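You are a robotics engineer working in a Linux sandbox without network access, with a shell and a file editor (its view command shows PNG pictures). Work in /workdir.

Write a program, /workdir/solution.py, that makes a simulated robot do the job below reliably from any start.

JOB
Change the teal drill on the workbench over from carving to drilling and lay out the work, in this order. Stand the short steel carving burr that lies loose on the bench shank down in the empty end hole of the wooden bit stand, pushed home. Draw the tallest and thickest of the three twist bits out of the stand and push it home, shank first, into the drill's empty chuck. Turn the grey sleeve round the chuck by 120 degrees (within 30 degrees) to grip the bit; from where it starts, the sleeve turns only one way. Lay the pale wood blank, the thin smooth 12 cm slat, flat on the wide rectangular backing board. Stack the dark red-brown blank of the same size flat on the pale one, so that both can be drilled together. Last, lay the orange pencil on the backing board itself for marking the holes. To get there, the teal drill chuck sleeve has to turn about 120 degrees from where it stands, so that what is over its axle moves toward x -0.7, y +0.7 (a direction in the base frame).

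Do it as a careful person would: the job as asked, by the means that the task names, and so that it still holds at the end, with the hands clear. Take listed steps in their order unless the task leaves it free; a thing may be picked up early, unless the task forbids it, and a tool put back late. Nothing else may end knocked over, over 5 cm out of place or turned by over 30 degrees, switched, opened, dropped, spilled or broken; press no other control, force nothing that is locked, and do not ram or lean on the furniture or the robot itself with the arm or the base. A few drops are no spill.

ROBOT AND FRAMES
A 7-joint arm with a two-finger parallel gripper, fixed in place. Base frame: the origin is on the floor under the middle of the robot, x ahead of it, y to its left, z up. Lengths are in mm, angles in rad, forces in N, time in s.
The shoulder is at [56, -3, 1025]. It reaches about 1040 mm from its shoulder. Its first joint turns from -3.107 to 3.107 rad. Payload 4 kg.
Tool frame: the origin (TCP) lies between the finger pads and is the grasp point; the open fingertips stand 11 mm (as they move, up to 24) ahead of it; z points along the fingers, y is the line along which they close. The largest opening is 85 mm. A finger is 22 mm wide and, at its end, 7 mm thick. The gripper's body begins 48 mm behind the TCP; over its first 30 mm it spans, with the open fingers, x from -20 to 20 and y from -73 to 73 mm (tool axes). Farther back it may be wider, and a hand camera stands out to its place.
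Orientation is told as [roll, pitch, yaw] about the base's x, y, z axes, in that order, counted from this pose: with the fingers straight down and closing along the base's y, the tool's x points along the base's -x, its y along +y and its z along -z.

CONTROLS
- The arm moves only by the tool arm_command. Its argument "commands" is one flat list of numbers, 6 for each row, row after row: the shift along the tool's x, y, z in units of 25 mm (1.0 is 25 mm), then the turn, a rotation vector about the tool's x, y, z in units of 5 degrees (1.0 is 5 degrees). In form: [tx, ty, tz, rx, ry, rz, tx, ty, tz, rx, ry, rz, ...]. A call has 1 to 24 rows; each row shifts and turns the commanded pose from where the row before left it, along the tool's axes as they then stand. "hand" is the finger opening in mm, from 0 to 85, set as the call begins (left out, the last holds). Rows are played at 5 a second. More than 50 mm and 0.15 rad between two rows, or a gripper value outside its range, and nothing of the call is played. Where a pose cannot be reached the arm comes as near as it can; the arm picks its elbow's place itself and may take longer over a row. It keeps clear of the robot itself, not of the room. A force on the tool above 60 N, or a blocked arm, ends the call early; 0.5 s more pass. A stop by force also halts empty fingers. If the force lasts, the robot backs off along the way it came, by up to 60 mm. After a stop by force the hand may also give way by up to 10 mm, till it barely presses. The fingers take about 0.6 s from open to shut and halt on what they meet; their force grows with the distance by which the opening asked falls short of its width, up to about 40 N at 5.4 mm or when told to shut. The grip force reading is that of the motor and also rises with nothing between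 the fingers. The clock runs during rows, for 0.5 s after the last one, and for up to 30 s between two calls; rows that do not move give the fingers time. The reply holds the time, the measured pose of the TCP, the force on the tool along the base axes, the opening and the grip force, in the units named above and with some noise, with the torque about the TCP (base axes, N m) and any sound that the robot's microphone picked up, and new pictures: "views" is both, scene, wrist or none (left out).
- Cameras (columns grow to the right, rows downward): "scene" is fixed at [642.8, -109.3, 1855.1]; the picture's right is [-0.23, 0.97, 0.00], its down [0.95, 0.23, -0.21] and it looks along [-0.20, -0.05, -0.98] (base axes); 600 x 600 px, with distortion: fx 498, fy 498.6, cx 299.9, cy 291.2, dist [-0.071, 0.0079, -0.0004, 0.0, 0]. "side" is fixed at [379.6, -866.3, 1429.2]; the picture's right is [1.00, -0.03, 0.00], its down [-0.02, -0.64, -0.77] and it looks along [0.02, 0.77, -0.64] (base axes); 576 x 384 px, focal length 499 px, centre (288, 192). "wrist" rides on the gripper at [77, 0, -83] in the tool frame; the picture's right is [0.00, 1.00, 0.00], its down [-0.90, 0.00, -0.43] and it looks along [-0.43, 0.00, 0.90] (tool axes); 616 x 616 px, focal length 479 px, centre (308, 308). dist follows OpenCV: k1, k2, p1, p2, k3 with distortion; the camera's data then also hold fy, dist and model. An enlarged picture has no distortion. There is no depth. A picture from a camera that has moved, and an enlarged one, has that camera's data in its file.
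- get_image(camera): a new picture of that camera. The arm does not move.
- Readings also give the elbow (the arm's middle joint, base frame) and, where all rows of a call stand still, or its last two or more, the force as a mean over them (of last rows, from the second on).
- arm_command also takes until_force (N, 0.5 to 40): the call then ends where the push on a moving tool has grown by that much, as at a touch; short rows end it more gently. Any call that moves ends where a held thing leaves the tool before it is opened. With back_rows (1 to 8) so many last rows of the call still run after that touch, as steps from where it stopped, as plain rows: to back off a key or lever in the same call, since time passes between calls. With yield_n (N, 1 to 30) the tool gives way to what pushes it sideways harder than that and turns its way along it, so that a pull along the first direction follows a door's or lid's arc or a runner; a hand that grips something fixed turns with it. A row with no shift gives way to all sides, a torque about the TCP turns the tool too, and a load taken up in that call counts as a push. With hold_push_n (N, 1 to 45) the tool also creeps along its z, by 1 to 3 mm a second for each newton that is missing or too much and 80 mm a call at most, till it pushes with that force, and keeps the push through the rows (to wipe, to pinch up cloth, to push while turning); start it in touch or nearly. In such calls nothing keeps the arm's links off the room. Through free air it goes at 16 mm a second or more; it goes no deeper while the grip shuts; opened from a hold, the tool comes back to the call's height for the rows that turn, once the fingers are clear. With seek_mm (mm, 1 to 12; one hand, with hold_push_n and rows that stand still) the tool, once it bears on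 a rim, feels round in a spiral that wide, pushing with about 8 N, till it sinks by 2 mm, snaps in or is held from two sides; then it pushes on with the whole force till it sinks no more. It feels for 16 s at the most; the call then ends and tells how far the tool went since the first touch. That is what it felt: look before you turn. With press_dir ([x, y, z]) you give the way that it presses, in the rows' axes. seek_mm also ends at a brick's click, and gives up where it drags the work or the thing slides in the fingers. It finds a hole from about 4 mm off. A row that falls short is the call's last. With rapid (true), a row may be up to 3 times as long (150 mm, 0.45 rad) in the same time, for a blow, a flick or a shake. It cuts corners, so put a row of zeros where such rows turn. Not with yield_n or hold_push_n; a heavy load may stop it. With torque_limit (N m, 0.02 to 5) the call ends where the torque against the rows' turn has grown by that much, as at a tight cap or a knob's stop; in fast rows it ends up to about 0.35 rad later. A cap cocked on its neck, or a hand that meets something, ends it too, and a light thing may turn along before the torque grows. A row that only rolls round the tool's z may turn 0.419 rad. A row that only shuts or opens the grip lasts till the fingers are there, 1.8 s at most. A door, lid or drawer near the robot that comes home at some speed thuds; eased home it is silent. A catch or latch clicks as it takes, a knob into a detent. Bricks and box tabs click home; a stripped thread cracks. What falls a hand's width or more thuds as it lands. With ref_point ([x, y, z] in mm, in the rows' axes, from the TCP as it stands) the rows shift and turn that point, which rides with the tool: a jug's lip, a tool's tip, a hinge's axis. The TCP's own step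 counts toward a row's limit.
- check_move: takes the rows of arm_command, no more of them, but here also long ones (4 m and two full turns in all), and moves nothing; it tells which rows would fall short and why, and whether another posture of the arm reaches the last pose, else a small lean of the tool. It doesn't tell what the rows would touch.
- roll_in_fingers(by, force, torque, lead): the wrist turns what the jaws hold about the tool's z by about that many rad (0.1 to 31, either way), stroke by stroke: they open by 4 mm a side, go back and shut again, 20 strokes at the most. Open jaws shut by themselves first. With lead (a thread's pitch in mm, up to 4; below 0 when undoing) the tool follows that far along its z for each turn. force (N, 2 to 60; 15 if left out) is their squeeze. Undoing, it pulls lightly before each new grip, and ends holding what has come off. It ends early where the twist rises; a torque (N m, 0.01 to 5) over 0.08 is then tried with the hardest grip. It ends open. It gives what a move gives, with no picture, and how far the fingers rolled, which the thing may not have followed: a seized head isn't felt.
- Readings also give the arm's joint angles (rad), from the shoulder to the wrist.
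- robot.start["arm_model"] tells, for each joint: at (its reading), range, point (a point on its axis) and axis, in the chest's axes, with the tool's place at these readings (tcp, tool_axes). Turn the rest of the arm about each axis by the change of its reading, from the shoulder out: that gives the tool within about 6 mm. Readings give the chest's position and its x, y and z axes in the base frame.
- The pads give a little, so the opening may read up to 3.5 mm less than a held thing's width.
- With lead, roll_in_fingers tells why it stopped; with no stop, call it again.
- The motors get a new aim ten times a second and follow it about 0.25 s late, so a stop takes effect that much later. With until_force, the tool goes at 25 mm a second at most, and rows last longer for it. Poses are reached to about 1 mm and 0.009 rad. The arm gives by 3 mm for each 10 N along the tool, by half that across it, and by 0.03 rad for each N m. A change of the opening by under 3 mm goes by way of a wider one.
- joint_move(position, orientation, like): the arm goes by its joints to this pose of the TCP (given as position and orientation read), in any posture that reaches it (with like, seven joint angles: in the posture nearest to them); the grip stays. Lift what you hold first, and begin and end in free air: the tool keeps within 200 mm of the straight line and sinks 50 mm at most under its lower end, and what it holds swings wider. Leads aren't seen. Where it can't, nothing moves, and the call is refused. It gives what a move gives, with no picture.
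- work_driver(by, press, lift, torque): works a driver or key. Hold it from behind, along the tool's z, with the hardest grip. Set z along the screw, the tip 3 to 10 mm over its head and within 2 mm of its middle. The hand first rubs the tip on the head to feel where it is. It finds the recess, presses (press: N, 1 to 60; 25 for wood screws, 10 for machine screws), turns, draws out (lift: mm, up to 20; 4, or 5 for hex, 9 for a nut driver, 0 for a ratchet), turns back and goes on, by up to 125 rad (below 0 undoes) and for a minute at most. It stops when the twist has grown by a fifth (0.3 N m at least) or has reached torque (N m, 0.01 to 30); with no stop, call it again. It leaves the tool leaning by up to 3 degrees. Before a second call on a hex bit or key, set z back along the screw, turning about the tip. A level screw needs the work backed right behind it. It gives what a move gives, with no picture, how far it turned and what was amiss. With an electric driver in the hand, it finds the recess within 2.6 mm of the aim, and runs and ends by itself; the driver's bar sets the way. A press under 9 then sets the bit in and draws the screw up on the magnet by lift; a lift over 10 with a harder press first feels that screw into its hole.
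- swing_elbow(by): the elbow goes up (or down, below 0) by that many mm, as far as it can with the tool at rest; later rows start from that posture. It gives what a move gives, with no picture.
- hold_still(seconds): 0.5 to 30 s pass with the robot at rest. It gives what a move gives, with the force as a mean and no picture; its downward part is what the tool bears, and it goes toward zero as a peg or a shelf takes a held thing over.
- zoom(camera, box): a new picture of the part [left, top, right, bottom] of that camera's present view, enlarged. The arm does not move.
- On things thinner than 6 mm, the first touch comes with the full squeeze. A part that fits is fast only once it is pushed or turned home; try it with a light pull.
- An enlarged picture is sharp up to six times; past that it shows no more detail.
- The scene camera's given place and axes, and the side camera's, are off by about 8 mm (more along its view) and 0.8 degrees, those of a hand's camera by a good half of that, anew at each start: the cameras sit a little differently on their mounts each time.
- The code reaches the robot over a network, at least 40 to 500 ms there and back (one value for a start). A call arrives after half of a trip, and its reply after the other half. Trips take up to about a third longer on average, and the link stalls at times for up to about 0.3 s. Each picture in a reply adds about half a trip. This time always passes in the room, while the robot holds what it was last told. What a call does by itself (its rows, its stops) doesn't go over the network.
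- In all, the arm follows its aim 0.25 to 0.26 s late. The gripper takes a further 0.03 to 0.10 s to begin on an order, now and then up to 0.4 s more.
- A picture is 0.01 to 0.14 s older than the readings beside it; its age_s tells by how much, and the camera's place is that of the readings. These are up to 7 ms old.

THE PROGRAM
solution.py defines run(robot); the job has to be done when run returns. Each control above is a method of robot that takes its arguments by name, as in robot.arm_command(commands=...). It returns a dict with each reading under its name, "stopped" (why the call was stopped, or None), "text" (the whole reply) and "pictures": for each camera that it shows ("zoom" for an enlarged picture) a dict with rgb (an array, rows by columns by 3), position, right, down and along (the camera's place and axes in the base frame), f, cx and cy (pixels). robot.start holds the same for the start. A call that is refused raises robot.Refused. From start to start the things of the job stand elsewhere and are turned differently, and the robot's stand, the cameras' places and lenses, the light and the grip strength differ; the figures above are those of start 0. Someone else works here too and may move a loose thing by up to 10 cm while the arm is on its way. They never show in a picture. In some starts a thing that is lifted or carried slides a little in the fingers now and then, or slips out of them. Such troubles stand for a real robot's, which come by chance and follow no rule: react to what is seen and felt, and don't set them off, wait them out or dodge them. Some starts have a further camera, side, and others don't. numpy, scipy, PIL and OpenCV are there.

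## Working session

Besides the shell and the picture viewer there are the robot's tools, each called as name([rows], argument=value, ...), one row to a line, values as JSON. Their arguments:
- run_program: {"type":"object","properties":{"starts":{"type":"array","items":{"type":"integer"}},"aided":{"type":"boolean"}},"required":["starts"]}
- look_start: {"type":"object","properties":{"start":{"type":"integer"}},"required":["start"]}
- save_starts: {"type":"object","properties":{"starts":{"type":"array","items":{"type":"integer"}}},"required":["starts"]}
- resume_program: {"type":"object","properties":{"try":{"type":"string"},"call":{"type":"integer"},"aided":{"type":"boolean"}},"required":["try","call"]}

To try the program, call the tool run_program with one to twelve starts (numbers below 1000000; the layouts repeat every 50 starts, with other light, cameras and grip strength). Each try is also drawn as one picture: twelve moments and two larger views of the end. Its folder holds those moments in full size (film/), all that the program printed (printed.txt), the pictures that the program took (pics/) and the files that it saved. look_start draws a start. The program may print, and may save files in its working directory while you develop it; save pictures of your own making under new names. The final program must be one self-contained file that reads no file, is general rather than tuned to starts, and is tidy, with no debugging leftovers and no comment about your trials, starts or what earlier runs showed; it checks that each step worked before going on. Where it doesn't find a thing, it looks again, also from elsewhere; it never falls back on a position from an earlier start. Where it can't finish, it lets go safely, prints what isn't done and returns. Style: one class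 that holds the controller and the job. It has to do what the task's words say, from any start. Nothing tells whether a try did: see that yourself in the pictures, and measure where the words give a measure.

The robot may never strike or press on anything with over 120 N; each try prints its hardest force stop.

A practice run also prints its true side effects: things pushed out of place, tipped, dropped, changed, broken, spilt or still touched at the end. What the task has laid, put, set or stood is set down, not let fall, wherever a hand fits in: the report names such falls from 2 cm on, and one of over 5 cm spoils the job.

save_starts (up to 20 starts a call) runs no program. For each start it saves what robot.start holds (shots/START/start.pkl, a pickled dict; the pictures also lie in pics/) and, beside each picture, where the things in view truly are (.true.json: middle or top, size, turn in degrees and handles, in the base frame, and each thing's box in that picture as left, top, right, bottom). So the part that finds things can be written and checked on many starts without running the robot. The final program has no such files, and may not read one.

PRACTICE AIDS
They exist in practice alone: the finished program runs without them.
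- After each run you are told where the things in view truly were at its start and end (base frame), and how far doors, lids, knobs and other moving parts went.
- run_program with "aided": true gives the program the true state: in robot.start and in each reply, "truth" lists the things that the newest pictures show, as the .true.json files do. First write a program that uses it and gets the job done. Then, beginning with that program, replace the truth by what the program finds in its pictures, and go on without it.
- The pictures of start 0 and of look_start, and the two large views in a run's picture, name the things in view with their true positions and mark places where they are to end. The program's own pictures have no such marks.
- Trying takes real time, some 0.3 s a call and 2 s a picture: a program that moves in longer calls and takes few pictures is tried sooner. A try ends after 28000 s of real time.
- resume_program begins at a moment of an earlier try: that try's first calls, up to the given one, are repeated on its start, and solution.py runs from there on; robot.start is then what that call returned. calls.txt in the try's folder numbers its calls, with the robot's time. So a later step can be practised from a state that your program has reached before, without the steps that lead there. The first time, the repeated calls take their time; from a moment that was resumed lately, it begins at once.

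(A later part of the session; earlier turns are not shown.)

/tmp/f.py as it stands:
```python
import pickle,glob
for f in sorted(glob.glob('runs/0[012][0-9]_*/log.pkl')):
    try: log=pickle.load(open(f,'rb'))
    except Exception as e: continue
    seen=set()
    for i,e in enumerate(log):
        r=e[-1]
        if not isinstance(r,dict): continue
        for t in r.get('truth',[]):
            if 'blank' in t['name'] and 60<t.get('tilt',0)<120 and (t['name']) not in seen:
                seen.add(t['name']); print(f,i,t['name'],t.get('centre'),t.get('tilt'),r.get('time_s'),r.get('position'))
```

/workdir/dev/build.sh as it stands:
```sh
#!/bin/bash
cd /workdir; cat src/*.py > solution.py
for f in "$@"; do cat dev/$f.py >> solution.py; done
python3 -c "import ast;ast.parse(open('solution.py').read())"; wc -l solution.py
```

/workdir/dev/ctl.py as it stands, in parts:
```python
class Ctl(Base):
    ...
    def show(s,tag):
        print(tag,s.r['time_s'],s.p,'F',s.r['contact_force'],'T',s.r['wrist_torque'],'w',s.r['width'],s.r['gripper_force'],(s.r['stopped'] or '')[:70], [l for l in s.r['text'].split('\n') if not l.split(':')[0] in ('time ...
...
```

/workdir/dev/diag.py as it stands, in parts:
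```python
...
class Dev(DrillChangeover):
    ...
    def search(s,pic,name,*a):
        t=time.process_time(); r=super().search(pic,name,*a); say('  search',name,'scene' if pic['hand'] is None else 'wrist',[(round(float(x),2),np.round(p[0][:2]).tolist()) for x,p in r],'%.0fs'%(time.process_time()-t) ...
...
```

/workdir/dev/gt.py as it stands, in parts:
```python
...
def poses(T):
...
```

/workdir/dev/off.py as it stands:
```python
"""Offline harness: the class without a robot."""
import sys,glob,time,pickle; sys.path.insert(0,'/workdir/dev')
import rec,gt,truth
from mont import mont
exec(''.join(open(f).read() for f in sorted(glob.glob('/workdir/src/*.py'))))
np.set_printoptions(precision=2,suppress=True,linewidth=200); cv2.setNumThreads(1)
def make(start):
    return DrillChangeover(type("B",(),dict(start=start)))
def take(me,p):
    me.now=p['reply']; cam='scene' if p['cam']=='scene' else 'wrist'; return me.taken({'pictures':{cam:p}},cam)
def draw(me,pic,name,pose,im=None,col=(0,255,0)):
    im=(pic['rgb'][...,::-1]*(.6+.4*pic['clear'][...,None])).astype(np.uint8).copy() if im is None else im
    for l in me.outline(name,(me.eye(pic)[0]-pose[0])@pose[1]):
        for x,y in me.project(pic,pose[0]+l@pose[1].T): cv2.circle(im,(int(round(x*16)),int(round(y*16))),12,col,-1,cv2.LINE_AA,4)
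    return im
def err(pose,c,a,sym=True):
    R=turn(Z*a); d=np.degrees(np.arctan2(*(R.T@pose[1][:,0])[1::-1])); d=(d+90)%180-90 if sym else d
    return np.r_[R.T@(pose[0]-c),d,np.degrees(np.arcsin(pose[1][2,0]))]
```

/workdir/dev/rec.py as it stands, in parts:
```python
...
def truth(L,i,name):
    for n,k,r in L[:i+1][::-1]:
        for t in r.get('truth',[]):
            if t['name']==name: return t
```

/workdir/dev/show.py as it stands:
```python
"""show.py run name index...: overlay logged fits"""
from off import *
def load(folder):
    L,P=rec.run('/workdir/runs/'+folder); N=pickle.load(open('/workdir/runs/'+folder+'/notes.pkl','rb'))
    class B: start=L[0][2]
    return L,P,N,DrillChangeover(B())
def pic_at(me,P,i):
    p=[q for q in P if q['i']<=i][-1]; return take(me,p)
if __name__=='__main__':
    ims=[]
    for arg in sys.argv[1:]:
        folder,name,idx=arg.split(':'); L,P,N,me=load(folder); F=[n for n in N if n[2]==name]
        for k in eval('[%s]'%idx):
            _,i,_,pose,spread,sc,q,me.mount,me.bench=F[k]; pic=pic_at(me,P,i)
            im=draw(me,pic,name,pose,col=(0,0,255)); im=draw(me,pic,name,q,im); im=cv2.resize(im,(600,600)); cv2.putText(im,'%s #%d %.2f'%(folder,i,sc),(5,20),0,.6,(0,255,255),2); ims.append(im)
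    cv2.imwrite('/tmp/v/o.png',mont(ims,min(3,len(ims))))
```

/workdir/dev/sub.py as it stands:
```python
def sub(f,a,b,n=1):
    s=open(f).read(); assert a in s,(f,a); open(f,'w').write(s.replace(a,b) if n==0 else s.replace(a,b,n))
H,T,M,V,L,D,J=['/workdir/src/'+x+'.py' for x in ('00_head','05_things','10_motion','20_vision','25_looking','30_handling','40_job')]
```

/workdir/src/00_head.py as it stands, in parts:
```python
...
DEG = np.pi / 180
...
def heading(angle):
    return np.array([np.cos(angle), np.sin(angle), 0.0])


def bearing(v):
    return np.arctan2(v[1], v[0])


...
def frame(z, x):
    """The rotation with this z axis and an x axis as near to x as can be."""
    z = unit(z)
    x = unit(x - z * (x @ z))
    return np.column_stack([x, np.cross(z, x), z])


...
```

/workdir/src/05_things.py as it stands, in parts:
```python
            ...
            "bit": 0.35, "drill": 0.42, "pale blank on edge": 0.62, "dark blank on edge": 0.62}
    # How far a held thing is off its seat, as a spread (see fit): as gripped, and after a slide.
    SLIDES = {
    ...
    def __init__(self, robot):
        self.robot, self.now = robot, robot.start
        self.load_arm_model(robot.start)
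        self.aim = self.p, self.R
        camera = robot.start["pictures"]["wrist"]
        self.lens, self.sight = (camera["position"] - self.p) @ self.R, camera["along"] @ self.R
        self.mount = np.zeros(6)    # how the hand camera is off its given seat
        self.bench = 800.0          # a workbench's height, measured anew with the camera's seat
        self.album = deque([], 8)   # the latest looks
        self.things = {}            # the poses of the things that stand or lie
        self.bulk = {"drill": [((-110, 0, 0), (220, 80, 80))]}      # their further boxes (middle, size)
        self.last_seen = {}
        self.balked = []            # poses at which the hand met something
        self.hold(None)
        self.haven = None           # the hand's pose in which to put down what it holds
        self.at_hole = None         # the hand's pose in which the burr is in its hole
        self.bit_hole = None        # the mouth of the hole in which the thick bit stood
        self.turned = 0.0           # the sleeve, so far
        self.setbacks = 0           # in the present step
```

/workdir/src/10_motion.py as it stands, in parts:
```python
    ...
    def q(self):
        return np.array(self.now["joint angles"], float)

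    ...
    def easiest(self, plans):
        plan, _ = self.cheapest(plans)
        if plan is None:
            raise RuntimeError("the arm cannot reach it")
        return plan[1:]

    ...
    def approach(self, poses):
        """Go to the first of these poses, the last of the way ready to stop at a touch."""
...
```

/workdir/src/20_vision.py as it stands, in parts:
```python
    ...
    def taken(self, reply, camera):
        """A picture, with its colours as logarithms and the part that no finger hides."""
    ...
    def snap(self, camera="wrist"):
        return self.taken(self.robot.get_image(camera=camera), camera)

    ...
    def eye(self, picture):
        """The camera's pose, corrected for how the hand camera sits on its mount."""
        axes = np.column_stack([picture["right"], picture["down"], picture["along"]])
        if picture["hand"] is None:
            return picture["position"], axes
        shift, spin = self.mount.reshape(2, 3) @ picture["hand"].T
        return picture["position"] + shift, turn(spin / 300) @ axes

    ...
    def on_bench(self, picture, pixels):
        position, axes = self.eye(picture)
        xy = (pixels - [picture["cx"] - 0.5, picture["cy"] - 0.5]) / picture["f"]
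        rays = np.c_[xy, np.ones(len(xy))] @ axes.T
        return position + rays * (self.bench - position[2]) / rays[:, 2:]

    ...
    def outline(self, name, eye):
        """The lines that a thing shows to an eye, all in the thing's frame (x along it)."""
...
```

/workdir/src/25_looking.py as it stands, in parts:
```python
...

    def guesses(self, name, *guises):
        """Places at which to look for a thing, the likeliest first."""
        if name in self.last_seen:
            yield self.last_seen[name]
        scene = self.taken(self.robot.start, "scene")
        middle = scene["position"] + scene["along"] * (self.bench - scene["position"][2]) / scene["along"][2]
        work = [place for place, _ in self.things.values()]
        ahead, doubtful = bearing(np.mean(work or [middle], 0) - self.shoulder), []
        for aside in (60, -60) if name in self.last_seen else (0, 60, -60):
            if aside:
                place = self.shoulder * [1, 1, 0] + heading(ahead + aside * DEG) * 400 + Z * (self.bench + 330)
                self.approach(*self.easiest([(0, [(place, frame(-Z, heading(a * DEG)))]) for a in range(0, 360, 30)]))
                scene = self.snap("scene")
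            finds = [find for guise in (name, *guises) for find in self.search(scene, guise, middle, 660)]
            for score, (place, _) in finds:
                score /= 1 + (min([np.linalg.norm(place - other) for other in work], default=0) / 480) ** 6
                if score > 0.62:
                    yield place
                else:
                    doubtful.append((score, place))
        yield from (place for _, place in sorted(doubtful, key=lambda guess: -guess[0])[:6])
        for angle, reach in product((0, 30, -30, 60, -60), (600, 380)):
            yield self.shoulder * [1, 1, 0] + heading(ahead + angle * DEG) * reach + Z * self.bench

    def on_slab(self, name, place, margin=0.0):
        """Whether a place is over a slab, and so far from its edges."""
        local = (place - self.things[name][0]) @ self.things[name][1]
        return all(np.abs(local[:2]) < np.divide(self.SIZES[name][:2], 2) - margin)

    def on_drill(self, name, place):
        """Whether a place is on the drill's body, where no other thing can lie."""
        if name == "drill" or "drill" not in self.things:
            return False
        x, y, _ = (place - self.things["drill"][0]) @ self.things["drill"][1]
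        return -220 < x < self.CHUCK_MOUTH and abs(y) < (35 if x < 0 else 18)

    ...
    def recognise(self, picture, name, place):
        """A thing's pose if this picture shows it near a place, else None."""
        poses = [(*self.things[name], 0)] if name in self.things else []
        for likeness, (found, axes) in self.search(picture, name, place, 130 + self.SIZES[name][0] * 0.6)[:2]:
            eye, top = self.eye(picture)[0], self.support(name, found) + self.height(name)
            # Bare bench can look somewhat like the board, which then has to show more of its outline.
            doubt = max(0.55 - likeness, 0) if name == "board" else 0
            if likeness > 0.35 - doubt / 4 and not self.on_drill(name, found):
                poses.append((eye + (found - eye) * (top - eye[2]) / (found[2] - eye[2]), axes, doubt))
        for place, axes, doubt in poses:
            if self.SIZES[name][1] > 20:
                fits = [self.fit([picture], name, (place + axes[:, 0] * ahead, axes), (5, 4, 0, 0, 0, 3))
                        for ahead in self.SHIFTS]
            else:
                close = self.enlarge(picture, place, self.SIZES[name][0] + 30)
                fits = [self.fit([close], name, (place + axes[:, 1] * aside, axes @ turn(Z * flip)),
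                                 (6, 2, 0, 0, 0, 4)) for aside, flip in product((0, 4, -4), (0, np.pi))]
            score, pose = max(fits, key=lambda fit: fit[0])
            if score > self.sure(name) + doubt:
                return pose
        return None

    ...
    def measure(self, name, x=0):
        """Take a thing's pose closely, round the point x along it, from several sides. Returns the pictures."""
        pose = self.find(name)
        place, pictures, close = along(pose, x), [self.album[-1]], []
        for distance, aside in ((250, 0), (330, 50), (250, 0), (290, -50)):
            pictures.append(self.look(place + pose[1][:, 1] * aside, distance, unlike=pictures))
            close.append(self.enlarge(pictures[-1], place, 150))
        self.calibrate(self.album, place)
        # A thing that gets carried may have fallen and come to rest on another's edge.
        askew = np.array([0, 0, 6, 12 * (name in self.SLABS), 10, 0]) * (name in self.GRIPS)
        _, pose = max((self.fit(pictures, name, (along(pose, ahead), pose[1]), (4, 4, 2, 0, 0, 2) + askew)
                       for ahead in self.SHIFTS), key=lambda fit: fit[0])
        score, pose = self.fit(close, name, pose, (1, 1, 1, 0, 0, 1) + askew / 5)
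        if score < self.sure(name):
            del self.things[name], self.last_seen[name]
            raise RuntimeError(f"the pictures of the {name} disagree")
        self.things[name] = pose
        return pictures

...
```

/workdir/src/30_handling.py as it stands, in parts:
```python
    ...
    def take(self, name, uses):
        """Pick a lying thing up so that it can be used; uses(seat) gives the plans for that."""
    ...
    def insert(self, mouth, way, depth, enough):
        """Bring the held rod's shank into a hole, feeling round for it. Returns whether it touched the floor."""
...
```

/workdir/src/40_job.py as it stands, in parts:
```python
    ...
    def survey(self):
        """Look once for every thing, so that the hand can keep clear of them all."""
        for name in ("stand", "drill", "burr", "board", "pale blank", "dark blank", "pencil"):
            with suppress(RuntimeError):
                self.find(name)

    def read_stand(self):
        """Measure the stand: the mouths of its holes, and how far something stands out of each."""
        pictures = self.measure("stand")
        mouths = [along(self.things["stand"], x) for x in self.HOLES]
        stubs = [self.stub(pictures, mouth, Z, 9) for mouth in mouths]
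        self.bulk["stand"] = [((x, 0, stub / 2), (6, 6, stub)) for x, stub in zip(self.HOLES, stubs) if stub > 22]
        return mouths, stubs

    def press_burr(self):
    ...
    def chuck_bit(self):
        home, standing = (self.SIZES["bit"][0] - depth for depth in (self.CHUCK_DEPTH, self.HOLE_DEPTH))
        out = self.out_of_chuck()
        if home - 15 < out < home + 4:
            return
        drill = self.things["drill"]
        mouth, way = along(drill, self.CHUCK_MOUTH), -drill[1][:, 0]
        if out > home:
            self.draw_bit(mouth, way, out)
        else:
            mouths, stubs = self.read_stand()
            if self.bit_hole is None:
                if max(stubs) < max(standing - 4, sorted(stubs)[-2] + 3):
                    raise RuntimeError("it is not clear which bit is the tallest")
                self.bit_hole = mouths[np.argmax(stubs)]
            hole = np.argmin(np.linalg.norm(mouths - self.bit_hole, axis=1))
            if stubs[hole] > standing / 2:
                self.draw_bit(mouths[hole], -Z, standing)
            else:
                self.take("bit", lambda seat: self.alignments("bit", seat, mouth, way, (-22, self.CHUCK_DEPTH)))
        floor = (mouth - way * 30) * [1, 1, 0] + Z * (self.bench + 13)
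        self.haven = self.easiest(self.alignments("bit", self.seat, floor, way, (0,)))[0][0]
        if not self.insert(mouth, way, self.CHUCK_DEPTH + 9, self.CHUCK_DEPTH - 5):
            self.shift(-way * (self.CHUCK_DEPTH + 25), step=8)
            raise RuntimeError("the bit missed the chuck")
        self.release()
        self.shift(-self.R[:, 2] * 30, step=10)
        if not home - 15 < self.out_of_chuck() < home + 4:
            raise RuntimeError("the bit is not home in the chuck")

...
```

View /tmp/v/o.png

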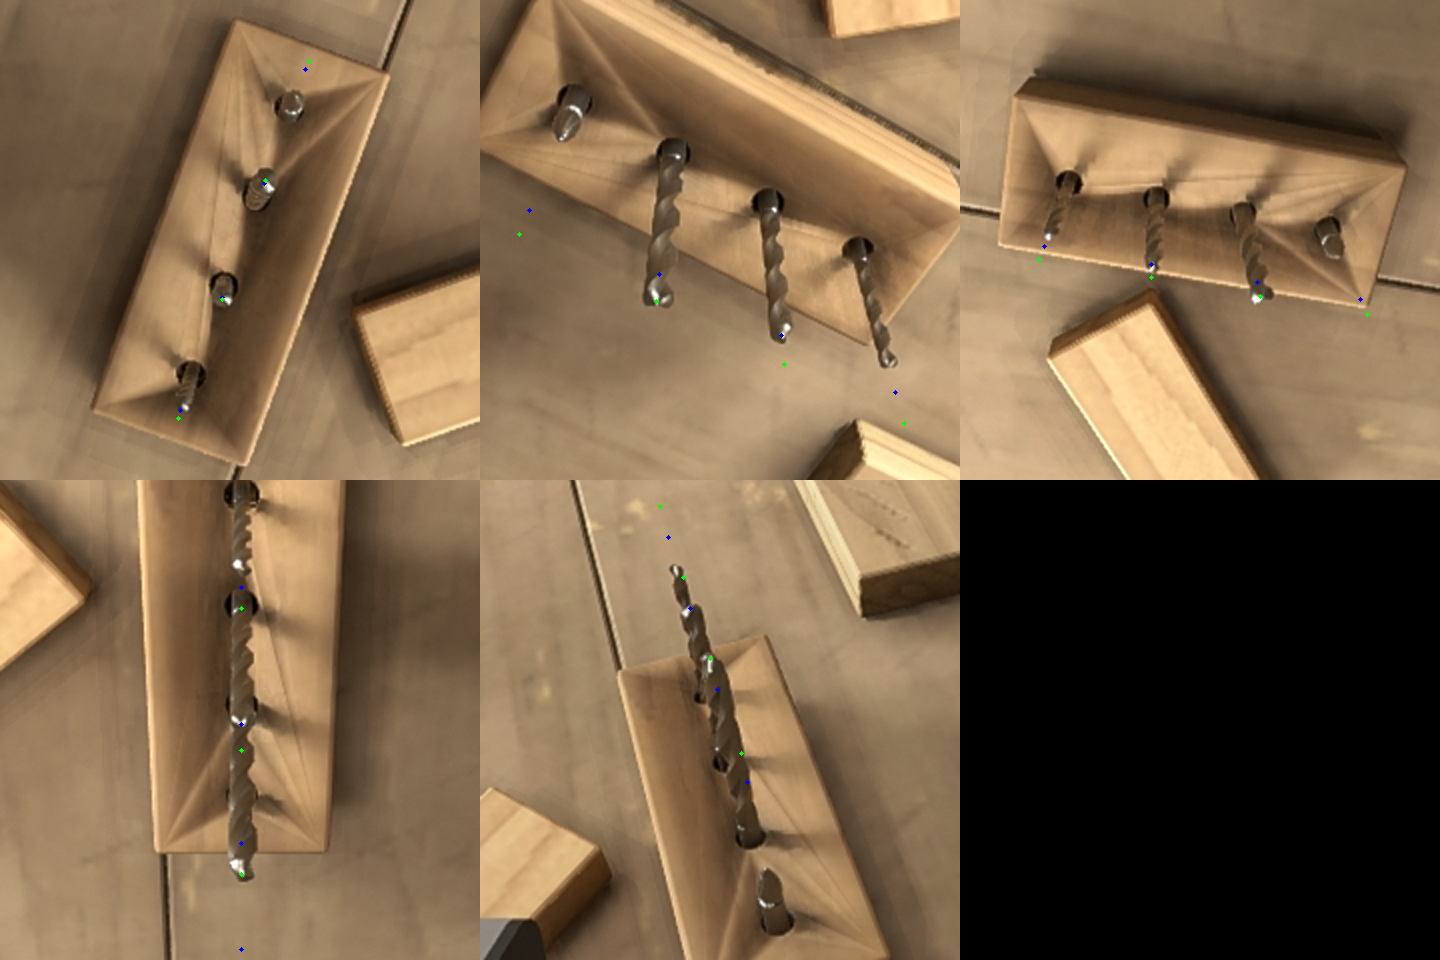

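```bash
cd /workdir/dev; cat > /tmp/p.py <<'E'
from sub import *
sub(T,'''    # How far a held thing is off its seat''','''    # Things that the bench has look-alikes of: short of this likeness, more of the outline has to show.
    PLAIN = {"board": 0.55, "burr": 0.7}
    # How far a held thing is off its seat''')
sub(T,'''        self.balked = []            # poses at which the hand met something
''','''        self.mirages = []           # (name, place) of finds that closer looks did not bear out
        self.balked = []            # poses at which the hand met something
''')
sub(T,'''        self.bit_hole = None        # the mouth of the hole in which the thick bit stood
''','''        self.tallest = None         # the mouth of the hole with the tallest bit, as last seen clearly
        self.bit_hole = None        # the same, kept from when the bit is first reached for
''')
s=open(L).read(); a=s.index('    def guesses('); b=s.index('    def on_slab(')
s=s[:a]+'''    def focus(self, picture):
        """The place on the bench in the middle of a picture, and how far round it the picture shows."""
        middle, = self.on_bench(picture, np.array([[picture["cx"], picture["cy"]]]))
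        return middle, 0.63 * np.linalg.norm(middle - picture["position"])

    def overviews(self, name, ahead):
        """Pictures to search for a thing: those at hand if it is a new one, then new ones with the arm aside."""
        if name not in self.last_seen:
            yield from [self.taken(self.robot.start, "scene"), *self.album]
        for aside in (60, -60):
            place = self.shoulder * [1, 1, 0] + heading(ahead + aside * DEG) * 400 + Z * (self.bench + 330)
            with suppress(RuntimeError):
                self.approach(*self.easiest([(0, [(place, frame(-Z, heading(a * DEG)))]) for a in range(0, 360, 30)]))
            yield self.snap("scene")

    def guesses(self, name, *guises):
        """Places at which to look for a thing, the likeliest first."""
        if name in self.last_seen:
            yield self.last_seen[name]
        work = [place for place, _ in self.things.values()]
        middle = np.mean(work, 0) if work else self.focus(self.taken(self.robot.start, "scene"))[0]
        ahead, doubtful = bearing(middle - self.shoulder), []
        for picture in self.overviews(name, ahead):
            finds = [find for guise in (name, *guises) for find in self.search(picture, guise, *self.focus(picture))]
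            for score, (place, _) in finds:
                score /= 1 + (min([np.linalg.norm(place - other) for other in work], default=0) / 480) ** 6
                if score > 0.62:
                    yield place
                else:
                    doubtful.append((score, place))
        yield from (place for _, place in sorted(doubtful, key=lambda guess: -guess[0])[:6])
        for angle, reach in product((0, 30, -30, 60, -60), (600, 380)):
            yield self.shoulder * [1, 1, 0] + heading(ahead + angle * DEG) * reach + Z * self.bench

'''+s[b:]
open(L,'w').write(s)
sub(L,'''            # Bare bench can look somewhat like the board, which then has to show more of its outline.
            doubt = max(0.55 - likeness, 0) if name == "board" else 0
            if likeness > 0.35 - doubt / 4 and not self.on_drill(name, found):
                poses.append((eye + (found - eye) * (top - eye[2]) / (found[2] - eye[2]), axes, doubt))
''','''            doubt = max(self.PLAIN.get(name, 0) - likeness, 0)
            fooled = sum(other == name and np.linalg.norm(found - spot) < 100 for other, spot in self.mirages)
            if likeness > 0.35 - doubt / 4 and not self.on_drill(name, found):
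                poses.append((eye + (found - eye) * (top - eye[2]) / (found[2] - eye[2]), axes, doubt + fooled / 15))
''')
sub(L,'''            del self.things[name], self.last_seen[name]
''','''            del self.things[name], self.last_seen[name]
            self.mirages.append((name, place))
''')
sub(J,'("stand", "drill", "burr", "board", "pale blank", "dark blank", "pencil")','("stand", "drill", "board", "pale blank", "dark blank", "pencil", "burr")')
sub(J,'''        return mouths, stubs
''','''        if max(stubs) > max(self.SIZES["bit"][0] - self.HOLE_DEPTH - 4, sorted(stubs)[-2] + 5 - self.setbacks / 2):
            self.tallest = mouths[np.argmax(stubs)]
        return mouths, stubs
''')
sub(J,'''            if self.bit_hole is None:
                if max(stubs) < max(standing - 4, sorted(stubs)[-2] + 3):
                    raise RuntimeError("it is not clear which bit is the tallest")
                self.bit_hole = mouths[np.argmax(stubs)]
''','''            if self.tallest is None:
                raise RuntimeError("it is not clear which bit is the tallest")
            if self.bit_hole is None:
                self.bit_hole = self.tallest
''')
E
python3 -c "import sys;sys.path.insert(0,'.');exec(open('/tmp/p.py').read())"; cd ..; dev/build.sh diag; awk 'length>120{print FILENAME": "FNR": "length}' src/*.py
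cd dev; export OMP_NUM_THREADS=1; cat > /tmp/t.py <<'E'
import sys; sys.path.insert(0,'/workdir/dev')
from show import *
import os
for folder in sorted(glob.glob('/workdir/runs/02[89]_*'))[int(sys.argv[1])::2]:
    f=os.path.basename(folder); s=int(f.split('start')[1])%50
    L,P,N,me=load(f); c=gt.poses(truth.truth(s))['burr'][0]
    W=[p for p in P if p['cam']=='wrist' and 'zoom' not in p['file'] and p['i']>0][:2]
    out=[]
    for p in W:
        pic=take(me,p); t=time.time(); r=me.search(pic,'burr',*me.focus(pic))
        out.append([('%.2f%s'%(sc,'*' if np.linalg.norm((q[0]-c)[:2])<30 else '')) for sc,q in r[:3]])
    sc=me.taken({'pictures':{'scene':[p for p in P if p['cam']=='scene'][0]}},'scene')
    print(f,out,'%.0f'%me.focus(pic)[1],'%.0f'%me.focus(sc)[1],flush=True)
E
python3 /tmp/t.py 0 > /tmp/a.txt & python3 /tmp/t.py 1 > /tmp/b.txt; wait; cat /tmp/a.txt /tmp/b.txt
```

```text
1322 solution.py
028_start151 [['0.94*', '0.24', '0.22'], ['0.34', '0.32', '0.29']] 211 659
028_start154 [['0.86*', '0.24', '0.24'], ['0.50', '0.34', '0.33']] 210 662
028_start156 [['0.80*', '0.28', '0.24'], ['0.30', '0.29', '0.29']] 211 926
028_start158 [['0.47*', '0.29', '0.24'], ['0.83*', '0.31', '0.31']] 210 691
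028_start160 [['0.94*', '0.24', '0.23'], ['0.30', '0.30', '0.24']] 211 689
029_start163 [['0.72*', '0.24', '0.24'], ['0.34', '0.29', '0.26']] 211 681
029_start165 [['0.88*', '0.30', '0.29'], ['0.33', '0.32', '0.28']] 210 669
029_start168 [['0.90*', '0.31', '0.29'], ['0.33', '0.29', '0.28']] 210 668
029_start172 [['0.87*', '0.31', '0.28'], ['0.31', '0.30', '0.28']] 211 665
029_start180 [['0.84*', '0.26', '0.26'], ['0.37', '0.30', '0.29']] 211 698
028_start152 [['1.01*', '0.33', '0.27'], ['0.71*', '0.34', '0.32']] 210 714
028_start155 [['0.98*', '0.24', '0.22'], ['0.32', '0.26', '0.26']] 211 674
028_start157 [['1.07*', '0.23', '0.23'], ['1.01*', '0.40', '0.33']] 211 710
028_start159 [['0.23', '0.23', '0.23*'], ['0.62*', '0.35', '0.30']] 210 675
028_start162 [['0.83*', '0.34', '0.28'], ['0.33', '0.29*', '0.29']] 210 672
029_start164 [['0.66*', '0.28', '0.26'], ['0.30', '0.28', '0.27']] 211 692
029_start166 [['0.81*', '0.27', '0.26'], ['0.29', '0.28', '0.26*']] 210 671
029_start170 [['0.88*', '0.25', '0.25'], ['0.37', '0.32', '0.26']] 211 650
029_start177 [['0.92*', '0.27', '0.25'], ['0.30', '0.30', '0.26']] 210 658
029_start181 [['0.76*', '0.25', '0.24'], ['0.40', '0.31', '0.28']] 210 683
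```

```bash
cd /workdir; sed -i 's/return middle, 0.63 \* np.linalg.norm(middle - picture\["position"\])/return middle, min(0.63 * np.linalg.norm(middle - picture["position"]), 750)/' src/25_looking.py; grep -n 'return middle' src/25_looking.py; dev/build.sh diag
```

```text
31:        return middle, min(0.63 * np.linalg.norm(middle - picture["position"]), 750)
1322 solution.py
```

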